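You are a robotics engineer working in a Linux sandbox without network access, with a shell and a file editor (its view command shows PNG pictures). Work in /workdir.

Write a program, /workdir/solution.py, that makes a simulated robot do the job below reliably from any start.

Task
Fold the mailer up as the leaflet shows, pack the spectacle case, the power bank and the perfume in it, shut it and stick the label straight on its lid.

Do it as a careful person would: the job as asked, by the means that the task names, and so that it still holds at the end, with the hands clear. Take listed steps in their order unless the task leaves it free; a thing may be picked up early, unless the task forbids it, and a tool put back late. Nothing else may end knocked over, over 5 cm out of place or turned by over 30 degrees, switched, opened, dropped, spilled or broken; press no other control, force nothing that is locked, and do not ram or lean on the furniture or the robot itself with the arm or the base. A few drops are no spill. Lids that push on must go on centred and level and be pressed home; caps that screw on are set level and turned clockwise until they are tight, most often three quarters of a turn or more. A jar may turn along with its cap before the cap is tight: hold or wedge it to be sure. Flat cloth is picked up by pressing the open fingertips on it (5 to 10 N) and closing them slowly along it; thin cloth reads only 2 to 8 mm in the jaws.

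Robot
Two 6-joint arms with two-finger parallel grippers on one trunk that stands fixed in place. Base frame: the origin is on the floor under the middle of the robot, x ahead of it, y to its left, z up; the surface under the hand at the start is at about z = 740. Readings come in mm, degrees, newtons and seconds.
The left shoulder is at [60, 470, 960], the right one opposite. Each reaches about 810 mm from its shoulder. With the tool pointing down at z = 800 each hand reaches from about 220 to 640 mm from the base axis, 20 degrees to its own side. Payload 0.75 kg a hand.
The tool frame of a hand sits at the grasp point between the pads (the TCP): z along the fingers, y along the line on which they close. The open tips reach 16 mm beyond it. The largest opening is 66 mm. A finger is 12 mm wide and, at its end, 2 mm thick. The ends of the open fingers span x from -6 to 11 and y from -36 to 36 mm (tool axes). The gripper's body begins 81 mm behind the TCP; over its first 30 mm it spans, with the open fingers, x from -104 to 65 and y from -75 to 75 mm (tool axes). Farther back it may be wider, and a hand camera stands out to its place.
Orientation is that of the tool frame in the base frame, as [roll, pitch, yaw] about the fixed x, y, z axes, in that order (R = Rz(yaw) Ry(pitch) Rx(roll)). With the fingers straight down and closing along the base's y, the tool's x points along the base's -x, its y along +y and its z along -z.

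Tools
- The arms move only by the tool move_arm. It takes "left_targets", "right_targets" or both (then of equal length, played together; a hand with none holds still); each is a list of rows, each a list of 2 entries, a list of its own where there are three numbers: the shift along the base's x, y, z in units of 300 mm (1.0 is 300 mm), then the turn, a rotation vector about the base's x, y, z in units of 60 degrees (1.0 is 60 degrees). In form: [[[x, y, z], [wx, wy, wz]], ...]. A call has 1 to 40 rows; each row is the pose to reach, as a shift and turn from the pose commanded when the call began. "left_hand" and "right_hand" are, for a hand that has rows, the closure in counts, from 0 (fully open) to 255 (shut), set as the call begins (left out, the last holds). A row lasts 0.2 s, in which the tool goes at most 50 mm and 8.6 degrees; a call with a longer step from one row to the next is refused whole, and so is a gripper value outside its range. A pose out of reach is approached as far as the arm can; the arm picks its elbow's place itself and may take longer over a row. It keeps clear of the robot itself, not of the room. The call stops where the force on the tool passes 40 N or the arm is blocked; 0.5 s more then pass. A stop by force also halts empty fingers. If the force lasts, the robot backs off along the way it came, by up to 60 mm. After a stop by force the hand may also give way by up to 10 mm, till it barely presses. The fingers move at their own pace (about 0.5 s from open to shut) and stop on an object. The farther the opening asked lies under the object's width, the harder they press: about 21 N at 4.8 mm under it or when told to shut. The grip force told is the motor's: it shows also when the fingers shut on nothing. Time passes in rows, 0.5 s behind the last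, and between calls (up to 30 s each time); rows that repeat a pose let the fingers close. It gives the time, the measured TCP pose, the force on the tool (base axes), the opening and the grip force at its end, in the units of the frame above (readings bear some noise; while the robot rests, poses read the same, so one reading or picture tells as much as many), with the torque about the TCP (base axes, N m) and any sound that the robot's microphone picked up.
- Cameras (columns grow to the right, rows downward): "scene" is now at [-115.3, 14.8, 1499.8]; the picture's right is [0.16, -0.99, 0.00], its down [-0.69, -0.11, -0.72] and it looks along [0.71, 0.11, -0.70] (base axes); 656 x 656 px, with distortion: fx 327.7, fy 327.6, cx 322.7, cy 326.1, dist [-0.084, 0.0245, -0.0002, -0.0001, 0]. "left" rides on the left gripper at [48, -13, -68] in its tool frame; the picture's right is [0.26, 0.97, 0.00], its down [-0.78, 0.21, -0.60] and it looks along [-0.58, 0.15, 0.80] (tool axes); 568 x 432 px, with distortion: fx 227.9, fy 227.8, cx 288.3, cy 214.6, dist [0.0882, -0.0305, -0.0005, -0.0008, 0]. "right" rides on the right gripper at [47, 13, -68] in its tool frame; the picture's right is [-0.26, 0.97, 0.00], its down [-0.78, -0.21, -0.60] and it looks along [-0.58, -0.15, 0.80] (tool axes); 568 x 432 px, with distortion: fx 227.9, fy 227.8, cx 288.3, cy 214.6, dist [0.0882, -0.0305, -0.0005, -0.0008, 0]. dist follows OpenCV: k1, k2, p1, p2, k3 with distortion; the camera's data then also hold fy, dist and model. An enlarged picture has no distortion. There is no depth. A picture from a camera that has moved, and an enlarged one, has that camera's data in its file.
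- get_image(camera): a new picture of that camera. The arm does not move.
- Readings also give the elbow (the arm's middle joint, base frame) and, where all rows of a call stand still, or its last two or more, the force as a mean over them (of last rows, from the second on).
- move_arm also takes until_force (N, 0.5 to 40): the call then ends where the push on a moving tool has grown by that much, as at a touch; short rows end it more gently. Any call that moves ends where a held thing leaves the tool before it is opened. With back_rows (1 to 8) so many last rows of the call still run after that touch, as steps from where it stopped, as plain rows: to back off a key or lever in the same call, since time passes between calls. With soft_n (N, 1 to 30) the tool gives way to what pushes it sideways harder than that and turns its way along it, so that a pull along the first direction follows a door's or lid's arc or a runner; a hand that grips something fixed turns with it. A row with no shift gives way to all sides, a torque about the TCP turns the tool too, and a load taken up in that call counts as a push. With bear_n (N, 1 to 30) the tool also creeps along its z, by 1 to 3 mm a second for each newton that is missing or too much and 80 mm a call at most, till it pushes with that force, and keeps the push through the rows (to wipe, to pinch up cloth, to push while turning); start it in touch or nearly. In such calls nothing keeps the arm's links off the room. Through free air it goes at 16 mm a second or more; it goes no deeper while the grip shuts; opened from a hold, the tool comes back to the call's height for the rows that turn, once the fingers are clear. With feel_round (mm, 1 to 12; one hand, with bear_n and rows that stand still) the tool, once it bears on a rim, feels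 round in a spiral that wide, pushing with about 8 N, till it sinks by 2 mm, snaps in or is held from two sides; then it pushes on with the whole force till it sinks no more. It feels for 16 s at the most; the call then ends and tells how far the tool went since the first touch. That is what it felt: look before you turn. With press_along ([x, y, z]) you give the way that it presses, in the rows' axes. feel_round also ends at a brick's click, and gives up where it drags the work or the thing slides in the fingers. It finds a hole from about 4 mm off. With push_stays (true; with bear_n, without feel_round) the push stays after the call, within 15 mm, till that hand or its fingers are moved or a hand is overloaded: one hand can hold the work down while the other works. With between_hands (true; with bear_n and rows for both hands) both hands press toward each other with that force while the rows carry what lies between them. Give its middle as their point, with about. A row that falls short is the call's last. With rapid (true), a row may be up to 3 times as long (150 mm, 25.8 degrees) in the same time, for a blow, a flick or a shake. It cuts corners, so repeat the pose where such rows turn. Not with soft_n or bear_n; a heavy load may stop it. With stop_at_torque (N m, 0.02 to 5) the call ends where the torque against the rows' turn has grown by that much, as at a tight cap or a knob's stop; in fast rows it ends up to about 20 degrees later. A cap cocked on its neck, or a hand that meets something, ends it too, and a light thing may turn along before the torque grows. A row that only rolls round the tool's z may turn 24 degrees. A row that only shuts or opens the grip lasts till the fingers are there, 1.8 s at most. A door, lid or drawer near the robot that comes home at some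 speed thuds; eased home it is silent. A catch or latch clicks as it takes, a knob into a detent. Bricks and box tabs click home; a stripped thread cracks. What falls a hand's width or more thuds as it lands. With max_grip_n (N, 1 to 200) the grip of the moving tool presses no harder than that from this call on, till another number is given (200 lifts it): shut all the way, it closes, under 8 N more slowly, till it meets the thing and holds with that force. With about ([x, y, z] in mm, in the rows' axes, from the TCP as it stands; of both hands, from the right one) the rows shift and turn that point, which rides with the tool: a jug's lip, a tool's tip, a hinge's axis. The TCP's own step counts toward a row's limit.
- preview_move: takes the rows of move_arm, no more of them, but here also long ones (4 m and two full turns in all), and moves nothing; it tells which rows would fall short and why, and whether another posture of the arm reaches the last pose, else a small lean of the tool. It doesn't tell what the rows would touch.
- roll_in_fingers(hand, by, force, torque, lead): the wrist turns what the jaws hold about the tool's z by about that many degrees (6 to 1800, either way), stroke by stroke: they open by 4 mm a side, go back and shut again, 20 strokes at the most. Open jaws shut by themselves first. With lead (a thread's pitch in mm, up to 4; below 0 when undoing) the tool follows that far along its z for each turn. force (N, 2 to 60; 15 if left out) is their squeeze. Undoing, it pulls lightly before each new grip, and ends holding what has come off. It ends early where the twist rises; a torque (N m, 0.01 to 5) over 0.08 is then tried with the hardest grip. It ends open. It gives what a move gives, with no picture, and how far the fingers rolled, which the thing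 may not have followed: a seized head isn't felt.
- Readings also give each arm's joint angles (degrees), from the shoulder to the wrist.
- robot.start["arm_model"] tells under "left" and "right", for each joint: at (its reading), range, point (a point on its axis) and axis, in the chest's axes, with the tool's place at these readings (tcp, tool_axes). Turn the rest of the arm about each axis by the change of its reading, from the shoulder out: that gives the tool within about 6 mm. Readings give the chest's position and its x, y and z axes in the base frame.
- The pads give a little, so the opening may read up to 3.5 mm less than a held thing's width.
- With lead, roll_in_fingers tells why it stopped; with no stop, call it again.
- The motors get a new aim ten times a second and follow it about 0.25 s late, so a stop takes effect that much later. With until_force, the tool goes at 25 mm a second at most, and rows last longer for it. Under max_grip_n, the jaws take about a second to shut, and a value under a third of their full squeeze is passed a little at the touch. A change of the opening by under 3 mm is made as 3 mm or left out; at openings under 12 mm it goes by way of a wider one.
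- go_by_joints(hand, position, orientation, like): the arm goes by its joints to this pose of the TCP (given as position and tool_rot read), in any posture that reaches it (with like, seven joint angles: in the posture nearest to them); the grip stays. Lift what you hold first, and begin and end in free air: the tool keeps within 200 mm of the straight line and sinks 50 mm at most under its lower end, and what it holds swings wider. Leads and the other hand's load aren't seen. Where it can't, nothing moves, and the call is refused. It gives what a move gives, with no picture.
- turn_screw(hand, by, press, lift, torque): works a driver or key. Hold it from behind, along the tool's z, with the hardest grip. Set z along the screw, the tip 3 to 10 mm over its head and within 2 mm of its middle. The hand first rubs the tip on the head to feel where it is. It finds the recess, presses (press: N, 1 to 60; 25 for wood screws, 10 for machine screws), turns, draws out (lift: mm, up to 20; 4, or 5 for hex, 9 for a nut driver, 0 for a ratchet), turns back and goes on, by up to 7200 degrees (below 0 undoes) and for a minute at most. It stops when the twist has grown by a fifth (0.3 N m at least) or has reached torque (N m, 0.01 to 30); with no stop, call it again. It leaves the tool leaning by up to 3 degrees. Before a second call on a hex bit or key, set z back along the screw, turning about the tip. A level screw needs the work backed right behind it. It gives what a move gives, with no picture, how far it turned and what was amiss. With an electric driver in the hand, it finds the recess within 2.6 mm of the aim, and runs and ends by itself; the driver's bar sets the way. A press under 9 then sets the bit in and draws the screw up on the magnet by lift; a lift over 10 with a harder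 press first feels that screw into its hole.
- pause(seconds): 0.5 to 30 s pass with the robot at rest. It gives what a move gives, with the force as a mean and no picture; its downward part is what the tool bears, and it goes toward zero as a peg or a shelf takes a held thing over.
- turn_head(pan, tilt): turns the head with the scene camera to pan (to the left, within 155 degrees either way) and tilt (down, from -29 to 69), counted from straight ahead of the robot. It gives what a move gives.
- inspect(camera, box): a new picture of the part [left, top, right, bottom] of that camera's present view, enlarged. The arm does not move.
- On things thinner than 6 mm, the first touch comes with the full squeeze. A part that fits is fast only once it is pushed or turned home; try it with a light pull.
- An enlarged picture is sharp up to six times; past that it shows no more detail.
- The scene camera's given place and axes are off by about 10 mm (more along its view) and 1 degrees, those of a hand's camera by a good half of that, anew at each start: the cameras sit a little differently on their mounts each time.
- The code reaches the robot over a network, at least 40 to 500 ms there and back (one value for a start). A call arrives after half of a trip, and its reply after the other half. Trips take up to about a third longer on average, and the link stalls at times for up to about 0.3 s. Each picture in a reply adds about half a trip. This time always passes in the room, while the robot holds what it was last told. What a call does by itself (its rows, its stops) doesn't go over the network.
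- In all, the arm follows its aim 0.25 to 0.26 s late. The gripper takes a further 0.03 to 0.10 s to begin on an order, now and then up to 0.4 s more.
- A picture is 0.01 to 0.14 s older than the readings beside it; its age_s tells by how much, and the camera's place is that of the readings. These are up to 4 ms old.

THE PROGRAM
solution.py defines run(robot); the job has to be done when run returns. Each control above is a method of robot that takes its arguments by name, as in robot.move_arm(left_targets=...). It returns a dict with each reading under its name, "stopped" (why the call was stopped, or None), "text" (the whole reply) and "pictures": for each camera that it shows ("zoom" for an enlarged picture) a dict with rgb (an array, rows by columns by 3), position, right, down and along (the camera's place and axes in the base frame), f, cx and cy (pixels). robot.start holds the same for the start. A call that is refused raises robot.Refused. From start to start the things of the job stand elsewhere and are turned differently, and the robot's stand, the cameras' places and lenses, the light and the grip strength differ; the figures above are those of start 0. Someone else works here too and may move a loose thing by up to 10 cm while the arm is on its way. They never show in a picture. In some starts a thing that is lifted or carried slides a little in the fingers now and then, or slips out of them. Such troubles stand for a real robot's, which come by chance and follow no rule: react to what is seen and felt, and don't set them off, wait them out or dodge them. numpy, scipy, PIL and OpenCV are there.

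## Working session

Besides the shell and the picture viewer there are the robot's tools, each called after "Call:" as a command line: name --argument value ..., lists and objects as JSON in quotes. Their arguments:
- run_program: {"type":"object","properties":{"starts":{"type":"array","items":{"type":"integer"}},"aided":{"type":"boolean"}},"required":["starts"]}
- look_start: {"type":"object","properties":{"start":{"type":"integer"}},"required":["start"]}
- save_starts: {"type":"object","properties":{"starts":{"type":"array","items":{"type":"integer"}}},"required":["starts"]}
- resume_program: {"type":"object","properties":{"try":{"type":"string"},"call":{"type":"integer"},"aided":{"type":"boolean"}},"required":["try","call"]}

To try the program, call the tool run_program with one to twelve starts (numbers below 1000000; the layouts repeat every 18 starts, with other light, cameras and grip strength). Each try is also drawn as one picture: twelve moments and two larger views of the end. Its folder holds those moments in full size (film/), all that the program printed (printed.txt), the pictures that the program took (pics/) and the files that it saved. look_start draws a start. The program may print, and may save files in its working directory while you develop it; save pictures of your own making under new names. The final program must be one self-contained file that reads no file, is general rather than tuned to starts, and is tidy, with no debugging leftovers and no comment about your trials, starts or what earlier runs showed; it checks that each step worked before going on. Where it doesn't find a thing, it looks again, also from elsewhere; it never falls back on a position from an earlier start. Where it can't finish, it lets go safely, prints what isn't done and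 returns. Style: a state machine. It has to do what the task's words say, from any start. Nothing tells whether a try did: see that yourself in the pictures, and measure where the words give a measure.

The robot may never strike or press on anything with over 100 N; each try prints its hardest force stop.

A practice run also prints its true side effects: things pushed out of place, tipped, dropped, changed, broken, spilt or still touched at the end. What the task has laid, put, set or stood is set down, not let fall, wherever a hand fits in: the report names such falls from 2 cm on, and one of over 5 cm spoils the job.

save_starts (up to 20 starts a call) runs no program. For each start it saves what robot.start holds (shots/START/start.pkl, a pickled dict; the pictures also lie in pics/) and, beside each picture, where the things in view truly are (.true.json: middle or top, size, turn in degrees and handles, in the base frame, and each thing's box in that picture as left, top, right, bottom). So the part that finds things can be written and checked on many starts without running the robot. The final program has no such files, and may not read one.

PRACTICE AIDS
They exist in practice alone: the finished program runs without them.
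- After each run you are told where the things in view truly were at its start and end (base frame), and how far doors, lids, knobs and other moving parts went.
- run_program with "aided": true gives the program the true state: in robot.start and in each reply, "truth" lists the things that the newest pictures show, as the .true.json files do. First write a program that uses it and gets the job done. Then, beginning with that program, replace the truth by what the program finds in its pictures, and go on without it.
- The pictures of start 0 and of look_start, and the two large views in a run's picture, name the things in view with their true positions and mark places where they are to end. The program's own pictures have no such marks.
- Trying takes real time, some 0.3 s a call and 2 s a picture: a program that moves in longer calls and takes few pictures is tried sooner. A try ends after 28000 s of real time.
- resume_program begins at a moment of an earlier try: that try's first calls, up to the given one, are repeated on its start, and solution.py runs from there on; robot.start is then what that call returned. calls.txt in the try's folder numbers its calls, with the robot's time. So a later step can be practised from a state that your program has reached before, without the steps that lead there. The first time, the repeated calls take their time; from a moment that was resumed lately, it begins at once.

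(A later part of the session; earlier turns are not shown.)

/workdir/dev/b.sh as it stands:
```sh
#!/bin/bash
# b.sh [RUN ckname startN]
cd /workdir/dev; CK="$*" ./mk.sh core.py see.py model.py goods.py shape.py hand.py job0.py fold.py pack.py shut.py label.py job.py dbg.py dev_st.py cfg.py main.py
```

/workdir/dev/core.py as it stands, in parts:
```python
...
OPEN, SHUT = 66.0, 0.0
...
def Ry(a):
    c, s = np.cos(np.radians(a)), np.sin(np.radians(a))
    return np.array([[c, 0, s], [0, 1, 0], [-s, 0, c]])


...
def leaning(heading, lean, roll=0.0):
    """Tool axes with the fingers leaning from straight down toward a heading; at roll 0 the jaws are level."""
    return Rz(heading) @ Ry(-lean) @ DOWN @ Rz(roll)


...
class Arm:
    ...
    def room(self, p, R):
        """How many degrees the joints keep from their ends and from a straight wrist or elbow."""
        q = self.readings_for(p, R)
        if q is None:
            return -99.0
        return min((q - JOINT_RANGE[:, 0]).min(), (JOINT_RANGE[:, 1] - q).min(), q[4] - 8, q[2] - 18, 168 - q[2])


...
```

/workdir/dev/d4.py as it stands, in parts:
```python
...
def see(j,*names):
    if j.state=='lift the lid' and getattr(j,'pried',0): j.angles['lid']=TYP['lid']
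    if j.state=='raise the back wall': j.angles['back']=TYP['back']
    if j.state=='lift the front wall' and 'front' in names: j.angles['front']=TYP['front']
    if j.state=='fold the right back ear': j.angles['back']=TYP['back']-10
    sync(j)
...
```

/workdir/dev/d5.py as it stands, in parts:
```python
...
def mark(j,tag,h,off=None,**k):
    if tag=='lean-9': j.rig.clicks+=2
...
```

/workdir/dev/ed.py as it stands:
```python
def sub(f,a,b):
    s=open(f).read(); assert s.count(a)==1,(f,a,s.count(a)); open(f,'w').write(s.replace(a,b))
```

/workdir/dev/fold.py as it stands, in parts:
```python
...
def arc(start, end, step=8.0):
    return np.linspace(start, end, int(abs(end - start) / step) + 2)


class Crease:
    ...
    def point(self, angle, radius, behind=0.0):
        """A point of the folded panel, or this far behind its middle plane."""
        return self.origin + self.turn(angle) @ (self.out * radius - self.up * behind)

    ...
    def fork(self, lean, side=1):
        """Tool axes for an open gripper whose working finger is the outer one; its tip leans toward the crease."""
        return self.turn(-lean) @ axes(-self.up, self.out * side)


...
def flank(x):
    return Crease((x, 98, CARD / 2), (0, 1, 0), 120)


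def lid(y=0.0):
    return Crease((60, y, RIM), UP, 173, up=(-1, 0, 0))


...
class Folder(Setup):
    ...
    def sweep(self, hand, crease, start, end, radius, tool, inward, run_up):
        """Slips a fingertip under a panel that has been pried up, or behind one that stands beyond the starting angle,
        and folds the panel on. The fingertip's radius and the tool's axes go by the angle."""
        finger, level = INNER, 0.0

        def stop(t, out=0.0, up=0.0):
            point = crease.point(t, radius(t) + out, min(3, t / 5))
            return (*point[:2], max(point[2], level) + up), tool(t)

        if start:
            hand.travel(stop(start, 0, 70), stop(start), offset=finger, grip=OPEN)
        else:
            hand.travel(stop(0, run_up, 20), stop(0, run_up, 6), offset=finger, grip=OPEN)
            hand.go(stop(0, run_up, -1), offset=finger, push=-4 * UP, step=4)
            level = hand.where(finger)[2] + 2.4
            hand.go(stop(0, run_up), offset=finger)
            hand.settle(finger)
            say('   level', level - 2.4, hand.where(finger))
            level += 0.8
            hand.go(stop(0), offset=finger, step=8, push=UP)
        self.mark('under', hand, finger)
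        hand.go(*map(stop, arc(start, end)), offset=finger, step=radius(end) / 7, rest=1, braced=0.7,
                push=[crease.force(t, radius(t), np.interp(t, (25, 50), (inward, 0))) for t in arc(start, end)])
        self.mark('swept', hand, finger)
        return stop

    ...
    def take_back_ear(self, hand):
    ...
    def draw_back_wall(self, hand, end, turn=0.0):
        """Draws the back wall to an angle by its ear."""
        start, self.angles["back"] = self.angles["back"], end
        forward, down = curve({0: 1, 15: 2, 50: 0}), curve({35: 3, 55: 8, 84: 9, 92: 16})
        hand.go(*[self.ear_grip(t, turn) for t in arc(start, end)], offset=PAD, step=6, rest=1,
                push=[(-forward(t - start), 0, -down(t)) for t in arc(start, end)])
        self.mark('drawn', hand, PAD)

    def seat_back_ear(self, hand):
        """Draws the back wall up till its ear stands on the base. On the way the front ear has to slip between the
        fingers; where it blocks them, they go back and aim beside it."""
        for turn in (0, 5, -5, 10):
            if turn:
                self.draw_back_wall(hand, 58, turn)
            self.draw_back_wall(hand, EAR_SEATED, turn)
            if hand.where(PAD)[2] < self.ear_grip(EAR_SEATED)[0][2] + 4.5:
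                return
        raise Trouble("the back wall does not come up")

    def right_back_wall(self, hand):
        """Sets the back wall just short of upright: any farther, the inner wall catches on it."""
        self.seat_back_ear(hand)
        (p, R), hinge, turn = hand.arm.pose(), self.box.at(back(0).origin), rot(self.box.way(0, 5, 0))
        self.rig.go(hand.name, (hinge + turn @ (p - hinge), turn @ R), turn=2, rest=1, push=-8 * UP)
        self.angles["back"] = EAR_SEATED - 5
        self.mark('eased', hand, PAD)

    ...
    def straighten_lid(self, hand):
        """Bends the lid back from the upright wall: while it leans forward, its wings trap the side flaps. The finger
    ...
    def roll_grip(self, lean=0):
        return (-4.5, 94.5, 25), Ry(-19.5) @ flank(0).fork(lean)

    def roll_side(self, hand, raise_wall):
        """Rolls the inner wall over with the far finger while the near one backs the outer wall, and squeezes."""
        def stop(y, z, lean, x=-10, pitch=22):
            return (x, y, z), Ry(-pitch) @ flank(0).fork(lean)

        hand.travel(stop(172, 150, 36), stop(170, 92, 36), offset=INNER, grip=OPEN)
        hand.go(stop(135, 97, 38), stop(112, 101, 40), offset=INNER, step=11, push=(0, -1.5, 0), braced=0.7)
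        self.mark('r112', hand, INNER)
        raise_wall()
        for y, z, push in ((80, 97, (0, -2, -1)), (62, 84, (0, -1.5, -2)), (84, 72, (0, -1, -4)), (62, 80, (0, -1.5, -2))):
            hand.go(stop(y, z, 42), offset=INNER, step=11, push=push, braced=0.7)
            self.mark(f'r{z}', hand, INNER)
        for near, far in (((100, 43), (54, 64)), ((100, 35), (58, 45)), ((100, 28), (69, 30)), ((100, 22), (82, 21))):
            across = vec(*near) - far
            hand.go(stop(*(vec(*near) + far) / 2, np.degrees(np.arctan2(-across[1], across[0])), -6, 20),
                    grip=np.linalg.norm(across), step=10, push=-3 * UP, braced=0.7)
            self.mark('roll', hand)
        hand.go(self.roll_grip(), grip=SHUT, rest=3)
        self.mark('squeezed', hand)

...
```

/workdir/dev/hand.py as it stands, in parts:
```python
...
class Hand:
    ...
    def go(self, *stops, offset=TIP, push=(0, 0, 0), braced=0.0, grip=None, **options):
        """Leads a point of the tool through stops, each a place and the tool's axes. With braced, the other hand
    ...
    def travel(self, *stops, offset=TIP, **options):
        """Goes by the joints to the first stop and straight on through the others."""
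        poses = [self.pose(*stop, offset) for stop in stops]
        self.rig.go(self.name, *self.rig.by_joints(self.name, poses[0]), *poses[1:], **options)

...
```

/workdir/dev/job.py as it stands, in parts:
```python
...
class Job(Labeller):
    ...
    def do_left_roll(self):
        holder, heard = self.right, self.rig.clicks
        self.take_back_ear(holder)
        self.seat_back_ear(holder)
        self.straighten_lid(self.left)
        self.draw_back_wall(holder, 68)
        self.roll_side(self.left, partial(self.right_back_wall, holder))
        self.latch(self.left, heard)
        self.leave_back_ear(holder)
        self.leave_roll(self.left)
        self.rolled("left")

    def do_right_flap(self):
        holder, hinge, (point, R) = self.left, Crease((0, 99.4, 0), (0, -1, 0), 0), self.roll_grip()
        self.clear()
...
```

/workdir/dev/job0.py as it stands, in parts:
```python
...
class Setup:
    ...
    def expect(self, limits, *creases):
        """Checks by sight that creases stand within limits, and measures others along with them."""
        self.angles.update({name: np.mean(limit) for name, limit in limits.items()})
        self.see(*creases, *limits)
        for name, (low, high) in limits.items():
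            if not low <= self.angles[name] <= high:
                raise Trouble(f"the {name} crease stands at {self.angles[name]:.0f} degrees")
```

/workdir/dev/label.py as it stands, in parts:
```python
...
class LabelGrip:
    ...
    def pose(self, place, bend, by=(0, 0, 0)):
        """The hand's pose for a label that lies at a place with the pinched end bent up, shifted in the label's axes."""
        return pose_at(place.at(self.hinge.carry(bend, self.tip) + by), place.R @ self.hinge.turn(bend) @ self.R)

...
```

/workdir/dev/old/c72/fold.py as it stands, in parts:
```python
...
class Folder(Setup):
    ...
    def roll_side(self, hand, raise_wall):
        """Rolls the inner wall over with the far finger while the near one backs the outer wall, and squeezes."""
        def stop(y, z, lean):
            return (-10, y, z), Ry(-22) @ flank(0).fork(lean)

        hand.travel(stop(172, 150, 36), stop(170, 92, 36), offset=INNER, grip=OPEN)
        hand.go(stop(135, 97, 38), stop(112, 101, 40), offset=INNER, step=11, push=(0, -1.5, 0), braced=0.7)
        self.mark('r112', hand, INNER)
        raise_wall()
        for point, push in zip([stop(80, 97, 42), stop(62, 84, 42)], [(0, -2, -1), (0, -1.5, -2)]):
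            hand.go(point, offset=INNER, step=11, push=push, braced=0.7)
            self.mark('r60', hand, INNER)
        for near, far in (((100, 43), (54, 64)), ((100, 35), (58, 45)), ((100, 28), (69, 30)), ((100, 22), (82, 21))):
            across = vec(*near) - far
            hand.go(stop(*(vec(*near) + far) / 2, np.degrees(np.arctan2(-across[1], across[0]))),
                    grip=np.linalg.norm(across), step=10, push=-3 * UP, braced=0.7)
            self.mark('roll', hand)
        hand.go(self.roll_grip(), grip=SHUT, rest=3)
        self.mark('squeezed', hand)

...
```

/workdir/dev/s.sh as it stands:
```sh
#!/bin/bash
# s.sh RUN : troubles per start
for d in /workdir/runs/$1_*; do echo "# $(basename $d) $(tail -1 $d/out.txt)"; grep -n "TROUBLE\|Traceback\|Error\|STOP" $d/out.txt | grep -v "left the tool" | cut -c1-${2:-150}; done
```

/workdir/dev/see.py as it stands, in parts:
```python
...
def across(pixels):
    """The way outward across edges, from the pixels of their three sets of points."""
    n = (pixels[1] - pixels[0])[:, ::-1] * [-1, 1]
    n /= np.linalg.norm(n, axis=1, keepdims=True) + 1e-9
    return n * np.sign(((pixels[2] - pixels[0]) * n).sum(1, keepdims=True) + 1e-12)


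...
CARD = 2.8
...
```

View /workdir/pics/v.png

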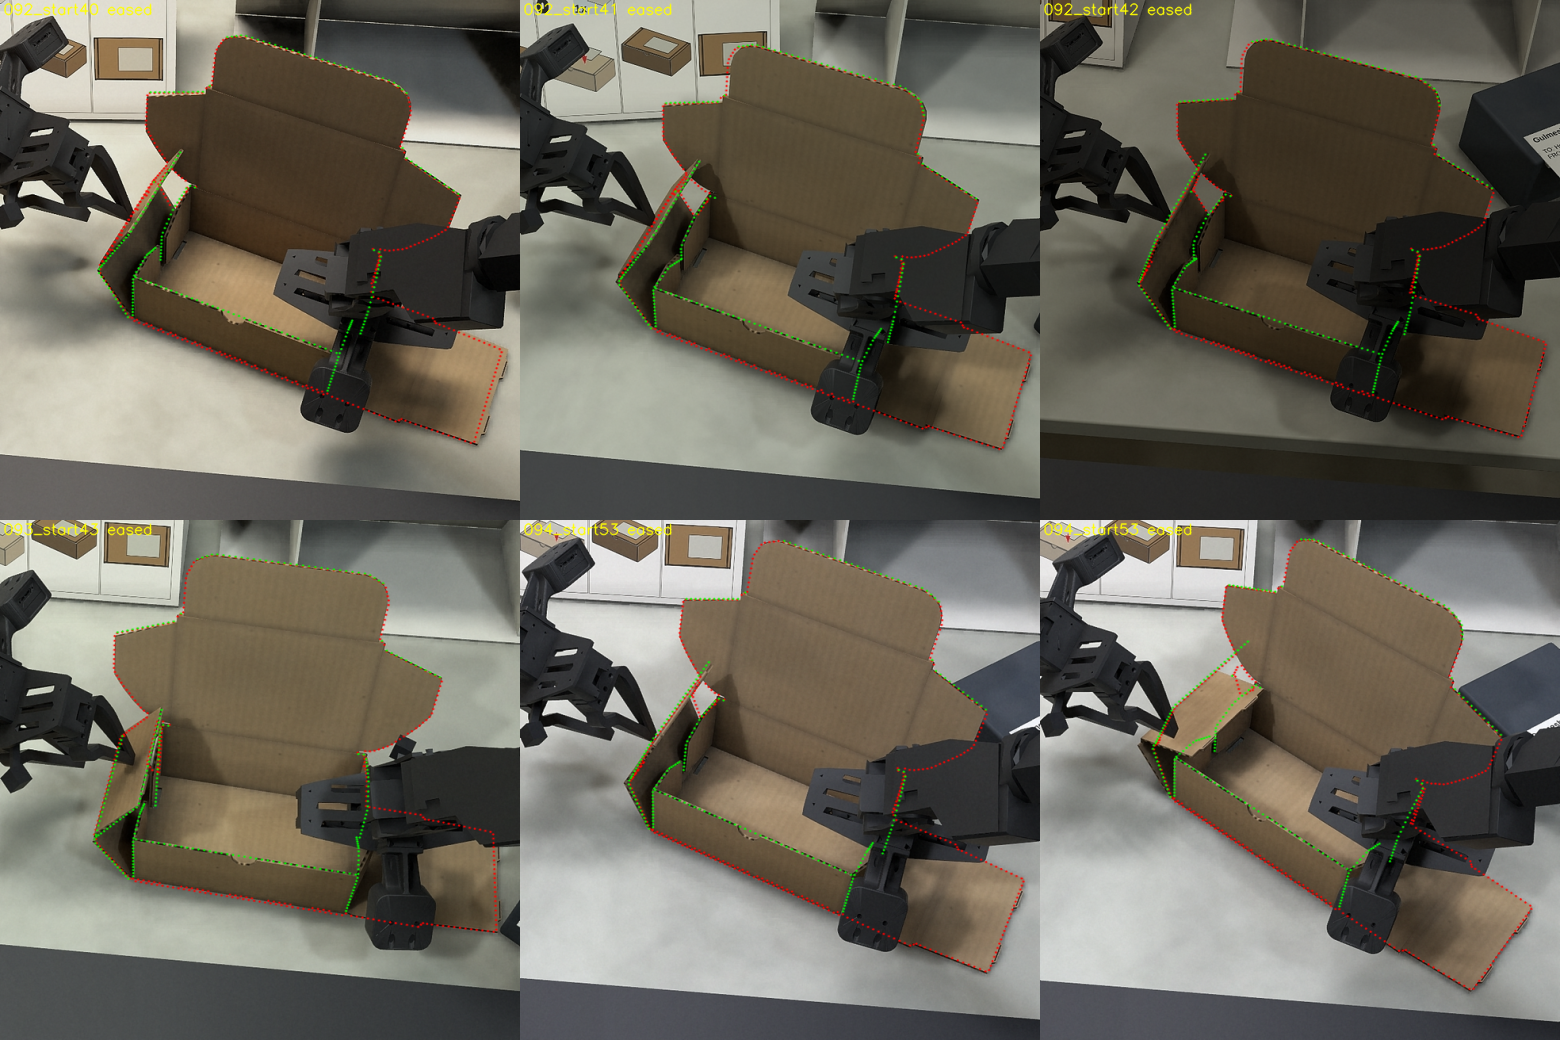

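```bash
cd /workdir/dev && for d in ../runs/08[6-9]_* ../runs/09[0-2]_*; do echo "$(basename $d) $(grep 'drawn' $d/out.txt | sed 's/[][]/ /g' | awk '{printf "%s(%s) ", $5,$9}') rfe=$(grep '^## .* raise the left flap' $d/out.txt | grep -o 'rfe=[0-9]*' | head -1) $(grep 'lid back' $d/out.txt | grep -o 'F \[[^]]*\]' | head -1)"; done; cat dry.py | head -80
```

```text
086_start16 14.4(18.9) 22.1(-0.4) 13.1(24.2) 14.(8.2) 22.8(0.2) 13.5(16.7)  rfe= F [-7.1  1.7  3. ]
087_start24 12.7(20.1) 22.2(1.) 12.6(22.1) 12.7(19.1) 21.3(-0.9) 12.4(21.9)  rfe= F [-6.6  1.9  2.4]
088_start16 96.8(0.4) 98.4(2.9) 100.3(5.6) 98.(0.6) 100.5(2.6) 102.7(6.) 93.7(3.7) 94.3(2.3) 102.1(2.6) 105.3(7.3)  rfe=rfe=88 F [-5.8  0.9  1. ]
089_start24 98.8(-0.5) 99.2(4.8) 99.2(2.1)  rfe=rfe=88 F [-7.1  2.2  1.9]
090_start16 96.6(-0.3) 97.8(3.1) 97.4(-0.2)  rfe=rfe=88 F [-9.2  5.   0.5]
091_start24 99.1(0.2) 99.1(4.) 99.6(0.8)  rfe=rfe=88 F [-8.2  4.9 -0.3]
092_start40 15.7(17.4) 26.1(1.9) 14.(17.9)  rfe=rfe=87 F [-9.   4.9 -0.2]
092_start41 20.3(16.5) 30.4(0.7) 17.6(17.6)  rfe=rfe=86 F [-8.   3.5 -1. ]
092_start42 20.(22.9) 30.4(5.3) 19.(20.1)  rfe=rfe=87 F [-9.1  5.2 -0.4]
092_start43 17.5(16.5) 27.5(0.8) 15.7(16.5) 15.5(15.1) 26.8(1.1) 15.1(17.)  rfe=rfe=88 F [-8.5  5.  -1.4]
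092_start45 18.6(19.9) 29.1(1.8) 17.1(20.7)  rfe=rfe=86 F [-8.7  3.9  0.5]
092_start46 17.8(19.4) 27.7(2.1) 15.7(18.6)  rfe=rfe=88 F [-9.2  5.1 -0.3]
092_start48 18.5(20.3) 29.3(4.8) 18.(19.6)  rfe=rfe=88 F [-8.5  4.1  0.5]
092_start49 17.8(16.3) 29.(1.7) 15.6(15.7)  rfe=rfe=88 F [-9.   5.5 -0.3]
092_start52 19.5(20.2) 29.3(1.5) 18.(18.4)  rfe=rfe=89 F [-9.2  5.3  0.2]
092_start53 20.2(20.6) 19.8(17.3)  rfe=rfe=86 
# dry-run checker: exec after the solution's code
import sys
np.set_printoptions(precision=0,suppress=True,linewidth=200)
def say(*a): print(*a)
def hand_boxes(g):
    B=[]
    for s in (1,-1):
        for z0 in (16,10,2,-8,-20,-34,-50):
            z1={16:10,10:2,2:-8,-8:-20,-20:-34,-34:-50,-50:-70}[z0]; d=min(66,16-(z0+z1)/2)
            y=sorted([s*(g/2+d*0.12),s*(g/2+2+d*0.39)]); B.append(('finger' if z0<10 else 'tip',(-5-d*0.39,y[0],z1),(5+d*0.39,y[1],z0)))
    return B+[('rail',(-35,-78,-105),(35,78,-70)),('block',(-104,-25,-135),(-35,25,-85)),('cam',(35,-25,-85),(65,25,-60)),('wrist',(-38,-38,-215),(38,38,-105))]
def cloud(pose,g,skip=('tip',)):
    P=[]
    for n,lo,hi in hand_boxes(g):
        if n in skip: continue
        k=2 if n=='finger' else 4
        P.append(np.stack(np.meshgrid(*[np.linspace(a,b,k) for a,b in zip(lo,hi)]),-1).reshape(-1,3))
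    return pose[0]+np.vstack(P)@pose[1].T
def dist(P,pose,g,skip=()):
    L=(P-pose[0])@pose[1]; best=(1e9,'')
    for n,lo,hi in hand_boxes(g):
        if n in skip: continue
        d=np.maximum(np.array(lo)-L,L-np.array(hi)); d=np.linalg.norm(np.maximum(d,0),axis=1)+np.minimum(d.max(1),0)
        if d.min()<best[0]: best=(d.min(),n)
    return best
def panel_points(name):
    poly=np.array(PANELS[name][3],np.float32); lo,hi=poly.min(0),poly.max(0)
    G=np.stack(np.meshgrid(*[np.linspace(a,b,int((b-a)/6)+2) for a,b in zip(lo,hi)]),-1).reshape(-1,2)
    G=np.array([p for p in G if cv2.pointPolygonTest(poly,(float(p[0]),float(p[1])),True)>=-0.1]+list(poly))
    return np.c_[G,np.full(len(G),1.4)]
PP={n:panel_points(n) for n in PANELS}
STATE={'left':{},'right':{}}; DRY=[None]; FRAMES=[]
def state(side=None,**k):
    for h in ([side] if side else HANDS): STATE[h].update({n.replace('_',' '):v for n,v in k.items()})
class DryRobot:
    start=None
    def move_arm(s,**k): s.rows+=len(k.get('left_targets') or k.get('right_targets')); s.calls+=1; return dict(stopped=None,text='')
    def pause(s,**k): return dict(stopped=None,text='')
    rows=0; calls=0
def dry_take(rig,reply):
    return reply
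Rig.take=dry_take
_move=Rig.move; _rows=Rig.rows_for
def dry_rows(rig,paths,*a):
    rows=_rows(rig,paths,*a); rig.last_rows=rows; return rows
Rig.rows_for=dry_rows
def dry_move(rig,paths,**k):
    _move(rig,paths,**k); j=DRY[0]; rows=rig.last_rows
    for h in HANDS: rig.arms[h].q=rig.arms[h].aim_q; rig.arms[h].gap=rig.arms[h].opening; rig.arms[h].force=np.zeros(3)
    f=sys._getframe(1)
    while f.f_code.co_name in('go','shift','grip','both','travel','rise','settle'): f=f.f_back
    for h in paths:
        g=rig.arms[h].opening; Q=np.array([r[h].q for r in rows]); o=OTHER[h]; out={}
        def rec(n,v,w=''):
            if v<out.get(n,(1e9,))[0]: out[n]=(v,w)
        for r in rows[::2]+rows[-1:]:
            P=cloud(r[h].aim,g); Bd=cloud(r[h].aim,g,('tip','finger'))
            rec('table',Bd[:,2].min()-740); rec('platform',np.maximum(P[:,0]-185,P[:,2]-836).min())
            rec('other',dist(P,r[o].aim if o in r else rig.arms[o].aim,rig.arms[o].opening)[0])
            for zz in (770,820):
                B=j.box.local(P[P[:,2]<zz]); key=(getattr(j,'state',''),h,zz)
                if len(B) and 'carry' not in f.f_code.co_name and 'drag' not in f.f_code.co_name: k=np.abs(B[:,1]).argmax(); FOOT[key]=max(FOOT.get(key,(0,0)),(round(abs(B[k,1])),round(B[k,0])))
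            rec('far',640-P[:,0].max())
            rec('feeder',np.maximum(P[:,1]+215,P[:,2]-820).min())
            rec('items',np.maximum(250-P[:,1],P[:,2]-768).min())
            for side in HANDS:
                for n in PANELS:
                    if n in('base','top'): continue
                    W=j.box.at(folded(n,STATE[side],PP[n])*MIRROR[side])
                    if W[:,2].max()<746 or np.linalg.norm(W-r[h].aim[0],axis=1).min()>200: continue
                    d,w=dist(W,r[h].aim,g,('tip',)); rec(side[0]+'.'+n,d+(6 if w=='finger' else 0),w)
        warn=' '.join(f"{n}{'/'+w if w else ''}={v-(6 if w=='finger' else 0):.0f}" for n,(v,w) in out.items() if v<(20 if n=='other' else FINGER_OK if w=='finger' else 5))
        room=min((Q-JOINT_RANGE[:,0]).min(),(JOINT_RANGE[:,1]-Q).min())
        if room<12: warn+=f' ROOM={room:.0f}'
        if np.abs(Q[:,4]).min()<13: warn+=f' Q5={np.abs(Q[:,4]).min():.0f}'
        if Q[-1,4]<0: warn+=' FLIPPED'
        if Q[:,2].min()<28: warn+=f' STRETCH={Q[:,2].min():.0f}'
        key=(h,tuple(re.sub(r'=.*','',w) for w in warn.split())); same=LAST.get(h)==key; LAST[h]=key
        if (warn and not same) or (VERBOSE and h==list(paths)[0]): print(f"{f.f_code.co_name}:{f.f_lineno} {h[0]} n={len(rows)}",j.box.local(rig.arms[h].point()),Q[-1],warn)
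Rig.move=dry_move
```

```bash
cd /workdir/dev && python3 - <<'E'
from ed import sub
sub('fold.py','return (-4.5, 94.5, 25), Ry(-19.5) @ flank(0).fork(lean)','return (-6, 94.5, 25), Ry(-21) @ flank(0).fork(lean)')
sub('fold.py','''        def stop(y, z, lean, x=-10, pitch=22):
            return (x, y, z), Ry(-pitch) @ flank(0).fork(lean)
''','''        def stop(y, z, lean):
            return (-8.5, y, z), Ry(-22) @ flank(0).fork(lean)
''')
sub('fold.py','np.degrees(np.arctan2(-across[1], across[0])), -6, 20),','np.degrees(np.arctan2(-across[1], across[0]))),')
sub('fold.py','''The finger
        pushes high up, lest the mailer swing round the ear that is held."""
        def stop(t, aside=0.0):
            return lid(aside).point(t, 153, -CARD / 2), leaning(-30, 42, 30)

        hand.travel(stop(28, 165), stop(24), grip=SHUT)
        hand.go(*map(stop, arc(14, -19)), step=16, rest=1, push=(0.6, 0, 0), braced=0.7)
        self.mark('lid back', hand)
        hand.go(stop(0), stop(20), step=25, braced=0.7)
        self.mark('lid free', hand)
        hand.go(stop(28, 165))
''','''The finger
        pushes high up and as near to the ear that is held as it reaches, since the mailer swings round that ear."""
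        def stop(t, y):
            return lid(y).point(t, 153, -CARD / 2), leaning(-45, 35)

        near = max((-25, 0, 25, 50), key=lambda y: min(hand.arm.room(*hand.pose(*stop(-19, y))), 10))
        hand.travel(stop(28, 165), stop(24, near), grip=SHUT)
        hand.go(*[stop(t, near) for t in arc(14, -19)], step=16, rest=1, push=(0.6, 0, 0), braced=0.7)
        self.mark('lid back', hand)
        hand.go(stop(0, near), stop(20, near), step=25, braced=0.7)
        hand.go(stop(28, 165))
''')
sub('fold.py','''[0][2] + 4.5:''','''[0][2] + 3.5:''')
sub('job.py','''        holder, heard = self.right, self.rig.clicks
        self.take_back_ear(holder)
        self.seat_back_ear(holder)
        self.straighten_lid(self.left)
        self.draw_back_wall(holder, 68)
        self.roll_side(self.left, partial(self.right_back_wall, holder))
''','''        holder, heard = self.right, self.rig.clicks

        def raise_wall():
            self.right_back_wall(holder)
            self.expect({"back": (81, 96)}, "lid", "left outer")

        self.take_back_ear(holder)
        self.seat_back_ear(holder)
        self.straighten_lid(self.left)
        self.see("lid")
        self.draw_back_wall(holder, 68)
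        self.roll_side(self.left, raise_wall)
''')
E
python3 d4.py | grep -A22 "roll the left" | cut -c1-170;  python3 d5.py "K=dict(xs=(-20,20),ys=(-55,-25,0,25),ts=(-10,6),errs=(3,9));U={k:v[0] for k,v in STANDS.items()};sweep('lroll',U['left side'],Job.do_left_roll,back=34,**K)" | cut -c1-500;  ./b.sh 092_start43:12 092_start53:12 092_start48:12
```

```text
## roll the left wall
straighten_lid:1468 l n=12 [108. -25. 210.] [ 49.  46.  43.   8.  56. -15.] l.tuck/cam=0
draw_back_wall:1431 r n=6 [ 35. -98.  22.] [  52.   39.   88.  -16.   49. -102.] r.lid/cam=-9 r.wing/cam=-10
roll_side:1491 l n=2 [-9. 79. 40.] [ 49.  33. 100.  -1.  21.  31.] l.inner/rail=-9
## raise the right flap
carry:1389 l n=8 [-6. 95. 25.] [ 51.  25. 119. -37.  33.  98.] l.lid/block=-2 l.inner/finger=-6 r.lid/block=-2 r.tuck/block=3
raise_side:1398 l n=4 [-6. 98. 25.] [ 48.  21. 128. -48.  19. 106.] l.inner/finger=-6
raise_side:1399 r n=10 [ -10. -212.   23.] [ 33.  46.  82.  44.  50. -11.] feeder=-0
raise_side:1408 r n=24 [-16. -30.  84.] [55. 46. 71. 30. 31. 12.] other=19
raise_side:1408 l n=24 [-6. 95. 25.] [ 51.  25. 119. -37.  33.  98.] other=17
## roll the right wall
carry:1389 l n=3 [-6. 94. 25.] [ 56.  29. 109. -33.  39.  97.] l.wing/block=2
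roll_side:1482 r n=6 [  -1. -198.   73.] [ 31.  31. 105.  66.  32. -47.] feeder=2
latch:1521 r n=3 [ -6. -94.  25.] [ 60.  51.  67. -26.  56.  59.] other=15
## place the mailer
## pack the power bank
## pack the perfume
## pack the spectacle case
## fold the left wing
fold_wing:1757 l n=4 [ 70.  61. 122.] [  23.   33.  107.   92.   58. -137.] l.wing/rail=1
## fold the right wing
fold_wing:1757 r n=4 [ 70. -61. 122.] [  35.   40.   93.   96.   49. -128.] r.wing/rail=1
## fold the tuck
lroll (390, -5, -16) 32 bad 2 {('l:straighten_lid:1468', 20, -55): 2} {}
resume 092_start43 call 302
resume 092_start53 call 298
resume 092_start48 call 324
```

Call:
resume_program --try "092_start43" --call 302 --aided true

```text
start 43: the program ran to its end; ended at 1365 s after 396 calls; force stops 0; side effects: none; picture: runs/096_start43/film.png
truly, at the start (base frame, mm): mailer middle [281.0, 89.0, 741.0], turned -102.0 degrees; spectacle case middle [409.0, 370.0, 753.0], turned 28.0 degrees; mailer inside top [285.0, 88.0, 743.0], turned -102.0 degrees; power bank middle [546.0, 279.0, 750.0], turned -176.0 degrees; perfume middle [550.0, 370.0, 753.0], turned -109.0 degrees; label middle [240.0, -293.0, 815.0], turned -127.0 degrees; mailer right outer wall middle [253.0, -38.0, 741.0], turned to -0.0 degrees (shut 90.0, open 0.0); mailer right back ear middle [343.0, -49.0, 741.0], turned to 0.0 degrees (shut 90.0, open 0.0); mailer right wall top middle [246.0, -73.0, 741.0], turned to 0.0 degrees (shut 90.0, open 0.0); mailer back wall middle [369.0, 70.0, 741.0], turned to -0.0 degrees (shut 90.0, open 0.0); mailer right inner wall middle [239.0, -106.0, 741.0], turned to 0.0 degrees (shut 90.0, open 0.0); mailer front wall middle [193.0, 108.0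, 741.0], turned to 0.0 degrees (shut 90.0, open 0.0); mailer right lid wing middle [434.0, -57.0, 741.0], turned to 0.0 degrees (shut 90.0, open 0.0); mailer lid middle [456.0, 51.0, 741.0], turned to -0.0 degrees (shut 90.0, open 0.0); mailer left outer wall middle [308.0, 216.0, 741.0], turned to -0.0 degrees (shut 90.0, open 0.0); mailer left back ear middle [393.0, 188.0, 741.0], turned to 0.0 degrees (shut 90.0, open 0.0)
truly, at the end (base frame, mm): mailer middle [368.0, 58.0, 741.0], turned -92.0 degrees; label middle [367.0, 43.0, 804.0], turned 93.0 degrees; label feeder middle [279.0, -324.0, 777.0], turned -126.0 degrees; mailer left wall top middle [371.0, 153.0, 805.0], turned to 80.2 degrees (shut 90.0, open 0.0); mailer left outer wall middle [371.0, 156.0, 773.0], turned to 89.6 degrees (shut 90.0, open 0.0); mailer left inner wall middle [371.0, 149.0, 775.0], turned to 99.1 degrees (shut 90.0, open 0.0); mailer left lid wing middle [372.0, 143.0, 779.0], turned to 93.8 degrees (shut 90.0, open 0.0); facecloth middle [303.0, 784.0, 761.0], its own corners [[317.0, 780.0, 742.0], [295.0, 687.0, 743.0], [257.0, 658.0, 744.0], [269.0, 916.0, 743.0]], 29% lying open
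truly, parts that move: mailer right outer wall turns from 90 (shut) to 0 (open) degrees: -0 at the start, -4.7 to 90.4 on the way, 89.6 at the end; mailer right back ear turns from 90 (shut) to 0 (open) degrees: 0 at the start, 0 to 90.1 on the way, 89.5 at the end; mailer right wall top turns from 90 (shut) to 0 (open) degrees: 0 at the start, -0.4 to 99.4 on the way, 80.9 at the end; mailer back wall turns from 90 (shut) to 0 (open) degrees: -0 at the start, -0 to 91.7 on the way, 90.8 at the end; mailer right inner wall turns from 90 (shut) to 0 (open) degrees: 0 at the start, 0 to 109.7 on the way, 98.4 at the end; mailer front wall turns from 90 (shut) to 0 (open) degrees: 0 at the start, 0 to 89.9 on the way, 89.4 at the end; mailer right lid wing turns from 90 (shut) to 0 (open) degrees: 0 at the start, 0 to 172 on the way, 97.1 at the end; mailer lid turns from 90 (shut) to 0 (open) degrees: -0 at the start, -20.4 to 91.5 on the way, 91.5 at the end
The mailer is folded, packed, shut and labelled.
```

Call:
resume_program --try "092_start53" --call 298 --aided true

```text
start 53: the program ran to its end; ended at 1062 s after 403 calls; force stops 0; side effects: none; picture: runs/097_start53/film.png
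truly, at the start (base frame, mm): mailer middle [318.0, -25.0, 741.0], turned -108.0 degrees; spectacle case middle [269.0, 387.0, 753.0], turned 93.0 degrees; mailer inside top [322.0, -26.0, 743.0], turned -108.0 degrees; power bank middle [475.0, 304.0, 750.0], turned -125.0 degrees; perfume middle [415.0, 458.0, 753.0], turned -27.0 degrees; label middle [471.0, -312.0, 815.0], turned -54.0 degrees; mailer front wall middle [233.0, 3.0, 741.0], turned to 0.0 degrees (shut 90.0, open 0.0); mailer right outer wall middle [278.0, -148.0, 741.0], turned to -0.0 degrees (shut 90.0, open 0.0); mailer right front ear middle [196.0, -112.0, 741.0], turned to -0.0 degrees (shut 90.0, open 0.0); mailer back wall middle [405.0, -54.0, 741.0], turned to -0.0 degrees (shut 90.0, open 0.0); mailer right wall top middle [267.0, -182.0, 741.0], turned to 0.0 degrees (shut 90.0, open 0.0); mailer right back ear middle [365.0, -168.0, 741.0], turned to 0.0 degrees (shut 90.0, open 0.0); mailer left outer wall middle [359.0, 98.0, 741.0], turned to -0.0 degrees (shut 90.0, open 0.0); mailer left front ear middle [272.0, 118.0, 741.0], turned to -0.0 degrees (shut 90.0, open 0.0); mailer right inner wall middle [256.0, -214.0, 741.0], turned to 0.0 degrees (shut 90.0, open 0.0); mailer left back ear middle [441.0, 62.0, 741.0], turned to 0.0 degrees (shut 90.0, open 0.0)
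truly, at the end (base frame, mm): mailer middle [366.0, 53.0, 741.0], turned -91.0 degrees; label middle [364.0, 33.0, 804.0], turned -91.0 degrees; mailer left wall top middle [367.0, 148.0, 805.0], turned to 81.0 degrees (shut 90.0, open 0.0); label feeder middle [512.0, -283.0, 777.0], turned -54.0 degrees; mailer left outer wall middle [367.0, 151.0, 773.0], turned to 89.6 degrees (shut 90.0, open 0.0); mailer left inner wall middle [367.0, 144.0, 775.0], turned to 98.2 degrees (shut 90.0, open 0.0); mailer left lid wing middle [368.0, 139.0, 779.0], turned to 91.5 degrees (shut 90.0, open 0.0); facecloth middle [353.0, 734.0, 761.0], its own corners [[367.0, 730.0, 742.0], [345.0, 637.0, 743.0], [307.0, 608.0, 744.0], [319.0, 866.0, 743.0]], 29% lying open
truly, parts that move: mailer front wall turns from 90 (shut) to 0 (open) degrees: 0 at the start, 0 to 91.1 on the way, 89.4 at the end; mailer right outer wall turns from 90 (shut) to 0 (open) degrees: -0 at the start, -3.8 to 90.4 on the way, 89.6 at the end; mailer right front ear turns from 90 (shut) to 0 (open) degrees: -0 at the start, -0 to 90 on the way, 89.5 at the end; mailer back wall turns from 90 (shut) to 0 (open) degrees: -0 at the start, -0 to 92.3 on the way, 90.8 at the end; mailer right wall top turns from 90 (shut) to 0 (open) degrees: 0 at the start, -0.4 to 99.3 on the way, 80 at the end; mailer right back ear turns from 90 (shut) to 0 (open) degrees: 0 at the start, 0 to 94.7 on the way, 89.5 at the end; mailer left outer wall turns from 90 (shut) to 0 (open) degrees: -0 at the start, -0 to 90.4 on the way, 89.6 at the end; mailer left front ear turns from 90 (shut) to 0 (open) degrees: -0 at the start, -0 to 90 on the way, 89.5 at the end
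The mailer is folded, packed, shut and labelled.
```

```bash
cd /workdir/dev && ./s.sh 096; ./s.sh 097; for r in 096_start43 097_start53; do echo "#### $r"; sed 's/[a-z]*=[-0-9]*? //g' ../runs/$r/out.txt | sed 's/ [lr][a-z]*=[-0-9]*//g' | awk '/^## [0-9]* (roll the left|raise the right|place)/{p=1} /^## [0-9]* (roll the right|pack)/{p=0} p' | grep -v "checkpoint\|STOP\|TEXT\| roll [0-9]\| r[0-9][0-9]" | cut -c1-170; done;  awk '/peel the label/{p=1} p' ../runs/096_start43/out.txt | cut -c1-170 | grep -v "^##"; grep -h "label at" ../runs/0[89]*/out.txt
```

```text
# 096_start43 real 1199 robot 1363.9 calls 698
# 097_start53 real 858 robot 1062.0 calls 701
#### 096_start43
## 12 roll the left wall 596.9 bw=34
   drawn r [23.7 99.4 17.5] F [ 1.8 -2.6 17.9] g 1.8
   lid back 0 l [108.7 -31.6 210.6] F [-8.2  5.8  0.2] g 0.0 bw=90 fw=90 tf=-3 [390. -19. -18.] t 0
   see 1 [389.5 -17.4 -18.9] [-1.5  1.6 -0.1] 0.002/-6? tilt 0
   drawn r [ 27.6 100.9  28.3] F [-0.9  2.5 -0.1] g 1.8
   drawn r [ 21.5 101.7  15.7] F [ 0.8 -0.3 17.5] g 1.8
   eased 2 r [ 22.4 102.4  18.8] F [ 0.5 -0.7  4.3] g 1.8 [389. -20. -21.] t 0
   see 3 [387.8 -19.2 -21.3] [-1.2  0.8 -0.5] 0.000/-6? left outer=59/60 back=92/72? tilt 0
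   squeezed 9 l [-2.9 91.7 24.8] F [ 2.2 -2.1 -1.4] g 8.2 bw=87 [393. -23. -22.] t 0
   lean9 10 l [-4.1 94.9 21.7] F [ 3.7 -2.1 -0.8] g 10.7 [393. -19. -23.] t 0
   lean0 11 l [-4.4 93.8 21. ] F [-5.2  2.   5.4] g 8.2 fw=90 [393. -21. -22.] t 0
   lean-9 12 l [-6.9 90.3 20.4] F [-6.   4.6 14.8] g 10.1 fw=90 [392. -24. -21.] t 0
## 13 raise the right flap 670.4 tf=-2?
   see 13 [393.2 -21.6 -21.3] [-1.8 -0.6  0.1] 0.001 back=88/87?/-6? left outer=89/90? tilt 0
   see 14 [388.7 127.3  16.6] [-1.3 -0.7  0.4] 0.018 back=87/87/-5 tilt 0
   under r [-14.6 210.7   8.2] F [-0.2  0.3 -1.7] g 66.0
   down r [-12.8 211.5   9.4] F [-0.   0.5 -2.3] g 66.0
   curled 15 r [-13.6  57.1  63.8] F [-4.4  3.1  3.5] g 65.9 fw=89 [387. 128.  16.] t 0
   see 16 [385.6 126.9  15.8] [-1.4 -1.1  0.1] 0.022 right outer=47/90? right top=47/89? tilt 0
## 15 place the mailer 773.0 fw=89 tf=-1?
   see 27 [363.1  56.1   0.1] [-0.9 -0.9  0.6] 0.008/-5 left outer=90/90 right outer=90/90? tilt 0
#### 097_start53
## 12 roll the left wall 460.5 bw=46
   drawn r [22.5 96.7 20.3] F [-0.3 -0.  20.2] g 2.0
   lid back 0 l [105.   -6.1 214. ] F [-9.2  3.3  0.7] g 0.0 bw=92 fw=90 tf=-3 [400. -41. -24.] t 0
   see 1 [400.5 -37.  -23.4] [-0.5  4.   0.2] 0.002/-4? tilt 0
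   drawn r [30.  96.7 30.4] F [ 2.  -1.   3.2] g 2.0
   drawn r [27.9 98.6 25.2] F [ 1.1  5.2 29.2] g 2.0
   drawn r [ 38.5 100.9  35.3] F [-0.8  4.2 10.7] g 2.0
   drawn r [ 26.5 101.7  24.3] F [ 0.6  3.7 28.6] g 2.0
   drawn r [40.  96.9 35.5] F [0.4 4.6 5.7] g 2.0
   drawn r [27.2 95.6 24.8] F [ 0.8  3.3 29. ] g 2.0
   drawn r [ 37.4 103.4  34.8] F [-0.6  3.9  8.7] g 2.0
   drawn r [ 20.9 105.5  16.9] F [-0.5  0.  18.9] g 2.0
   eased 2 r [ 22.  105.5  19.7] F [-0.5  1.1  6. ] g 2.0 bw=88 [380. -47. -18.] t 0
   see 3 [379.8 -43.5 -17. ] [-0.2  3.5  0.6] 0.000/-4? left outer=62/61 back=88/88 tilt 0
   squeezed 9 l [-4.5 92.5 26.4] F [ 5. -5. -2.] g 8.6 bw=87 [375. -47. -16.] t 0
   lean9 10 l [-4.6 97.2 23.2] F [ 5.8 -3.9  0.3] g 10.9 bw=87 [376. -41. -18.] t 0
   lean0 11 l [-6.1 95.3 22.6] F [-2.6  2.7  2. ] g 8.2 bw=87 [376. -44. -17.] t 0
   lean-9 12 l [-7.3 93.5 21.6] F [-6.5  4.7 12.2] g 10.1 bw=87 [375. -46. -16.] t 0
## 13 raise the right flap 527.0 tf=-2?
   see 13 [375.2 -43.7 -16.7] [1.2 3.3 0.5] 0.001 back=89/87?/-3 left outer=90/90? tilt 0
   see 14 [385.8 139.4  15.8] [-2.2  1.4  1.1] 0.007 back=87/87/-3 tilt 0
   under r [-10.3 214.    9.5] F [-0.9  0.5 -1.6] g 65.5
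   down r [ -9.7 214.1  10.2] F [-1.   1.3 -0.9] g 65.5
   curled 15 r [-7.9 59.6 62.9] F [-1.6  2.1  2.9] g 65.5 fw=90 [383. 139.  15.] t 0
   see 16 [381.2 141.   15.4] [-1.8  2.   0.9] 0.003 right outer=45/90? right top=45/90? tilt 0
## 15 place the mailer 601.2 fw=90 tf=-1?
   see 27 [361.8  55.3  -0.1] [-0.2  2.3  1.1] 0.002/-3 left outer=89/90 right outer=91/90? tilt 0
   label None 0.9 [ 239.  -289.   815.3] -36
   plan 1 50 [ 0. -1.  0.] [0. 0. 1.] [ 51.8  28.9 102.8  -1.5  87.8 -89.8]
   fit 0.9 [-1.1 -3.9  4.6] -0.2
   round tip [ 238.3 -254.2  819.3] F [1.3 0.5 0.1] g 38.7 lab [ 240. -293.  815.] -127.0 0
   bent tip [ 237.7 -255.4  837.7] F [ 2.6  4.  -2. ] g 11.8 lab [ 236. -298.  827.] -126.0 0
   pinched tip [ 240.4 -252.5  833.1] F [-2.4 -2.3  1.5] g 0.0 lab [ 222. -286.  809.] -150.0 65
   peel tip [ 237.5 -257.3  842.9] F [ 2.2  2.9 -1.6] g 0.0 lab [ 222. -296.  828.] -148.0 35
   peel tip [ 235.8 -258.9  851.1] F [ 2.7  2.7 -3. ] g 0.0 lab [ 227. -301.  836.] -136.0 28
   peel tip [ 233.5 -261.6  858.9] F [ 2.9  2.8 -1.7] g 0.0 lab [ 229. -304.  840.] -130.0 29
   peel tip [ 232.3 -264.3  869.4] F [ 1.1  3.2 -2.1] g 0.0 lab [ 231. -306.  845.] -127.0 37
   peeled tip [ 231.9 -265.2  949. ] F [-0.3  0.4 -3. ] g 0.0 lab [ 239. -297.  911.] -127.0 57
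   hang [ 3.6 -4.2  0.7  7.7 -0.7 -0.3] 0.8
   hover tip [393.1  21.6 871.3] F [0.  0.4 1. ] g 0.0 lab [370.  52. 843.] 91.0 39
   lay1 tip [393.9  22.1 865.5] F [-0.7  0.1  1.7] g 0.0 lab [371.  53. 837.] 91.0 39
   lay0.7 tip [392.1  13.6 850.3] F [0.2 0.7 1.5] g 0.0 lab [367.  48. 828.] 93.0 31
   lay0.4 tip [392.6   8.7 837.4] F [0.  1.  0.9] g 0.0 lab [367.  46. 822.] 93.0 21
   lay0.2 tip [392.6   6.1 827.5] F [0.9 0.6 1.9] g 0.0 lab [367.  45. 816.] 94.0 13
   lay0.04 tip [393.    4.9 819.8] F [-1.5 -0.4  2.5] g 0.0 lab [367.  45. 812.] 94.0 2
   held tip [367.1  76.4 808.2] F [-0.3 -0.9 12.8] g 0.0 lab [367.  45. 812.] 93.0 2
   held tip [366.7  50.  808.4] F [ 0.9 -0.6 12.6] g 0.0 lab [367.  45. 812.] 93.0 3
   open tip [392.7   5.3 817.7] F [-1.9 -1.8 -0.6] g 14.0 lab [367.  44. 809.] 93.0 3
   out tip [392.9   1.6 819.6] F [ 4.5  3.1 -3.8] g 14.0 lab [367.  43. 809.] 93.0 3
   out tip [393.2  -7.2 819.4] F [ 3.4  3.4 -2.8] g 14.0 lab [367.  43. 804.] 93.0 3
   out tip [392.7 -32.4 820.3] F [ 3.6  3.1 -3.1] g 14.0 lab [367.  43. 804.] 93.0 3
   laid tip [367.9  49.4 823.9] F [ 1.  -2.5 -1.9] g 0.0 lab [367.  43. 804.] 93.0 2
   pressed tip [391.9   3.2 884.1] F [ 0.9 -1.2 -1.7] g 0.0 lab [367.  43. 804.] 93.0 2
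   see 91 [368.4  57.2  -1.8] [ 0.4 -0.8 -0.1] 0.000  tilt 0
   label at [ -3.8 -14.8  65.8] 4.9 1.0
END press the label on bw=91? fw=89? lbe=90 lfe=90 liw=99 llw=94 low=90 lwt=80 lid=92? rbe=90? rfe=90? riw=98? rlw=97? row=90? rwt=81? tf=88?
real 1199 robot 1363.9 calls 698
   label at [ -3.  -16.   65.8] 0.8 1.0
   label at [ -0.6 -14.9  65.8] 0.9 1.0
   label at [ -2.8 -15.9  65.8] -0.5 1.0
   label at [ -3.  -17.1  65.8] 0.2 1.0
   label at [ -0.3 -16.   65.8] 2.4 1.0
   label at [ -2.4 -14.6  65.8] -0.2 1.0
   label at [ -5.1 -18.2  65.8] 0.4 1.0
   label at [ -3.  -17.7  65.8] 0.1 1.0
   label at [ -4.  -15.9  65.8] 0.3 1.0
   label at [ -1.4 -15.4  65.8] 0.8 1.0
   label at [ -2.4 -17.1  65.8] 0.8 1.0
   label at [ -2.  -17.3  65.8] 0.6 1.0
   label at [  1.8 -16.8  65.8] -0.4 1.0
   label at [ -4.1 -18.   65.8] 0.1 1.0
   label at [ -0.3 -15.3  65.8] 0.4 1.0
   label at [ -0.4 -14.4  65.8] 1.1 1.0
   label at [ -0.9 -15.9  65.8] -0.7 1.0
   label at [  1.7 -16.3  65.8] 1.0 1.0
   label at [ -3.8 -14.8  65.8] 4.9 1.0
   label at [ -2.9 -18.3  65.8] 0.1 1.0
```

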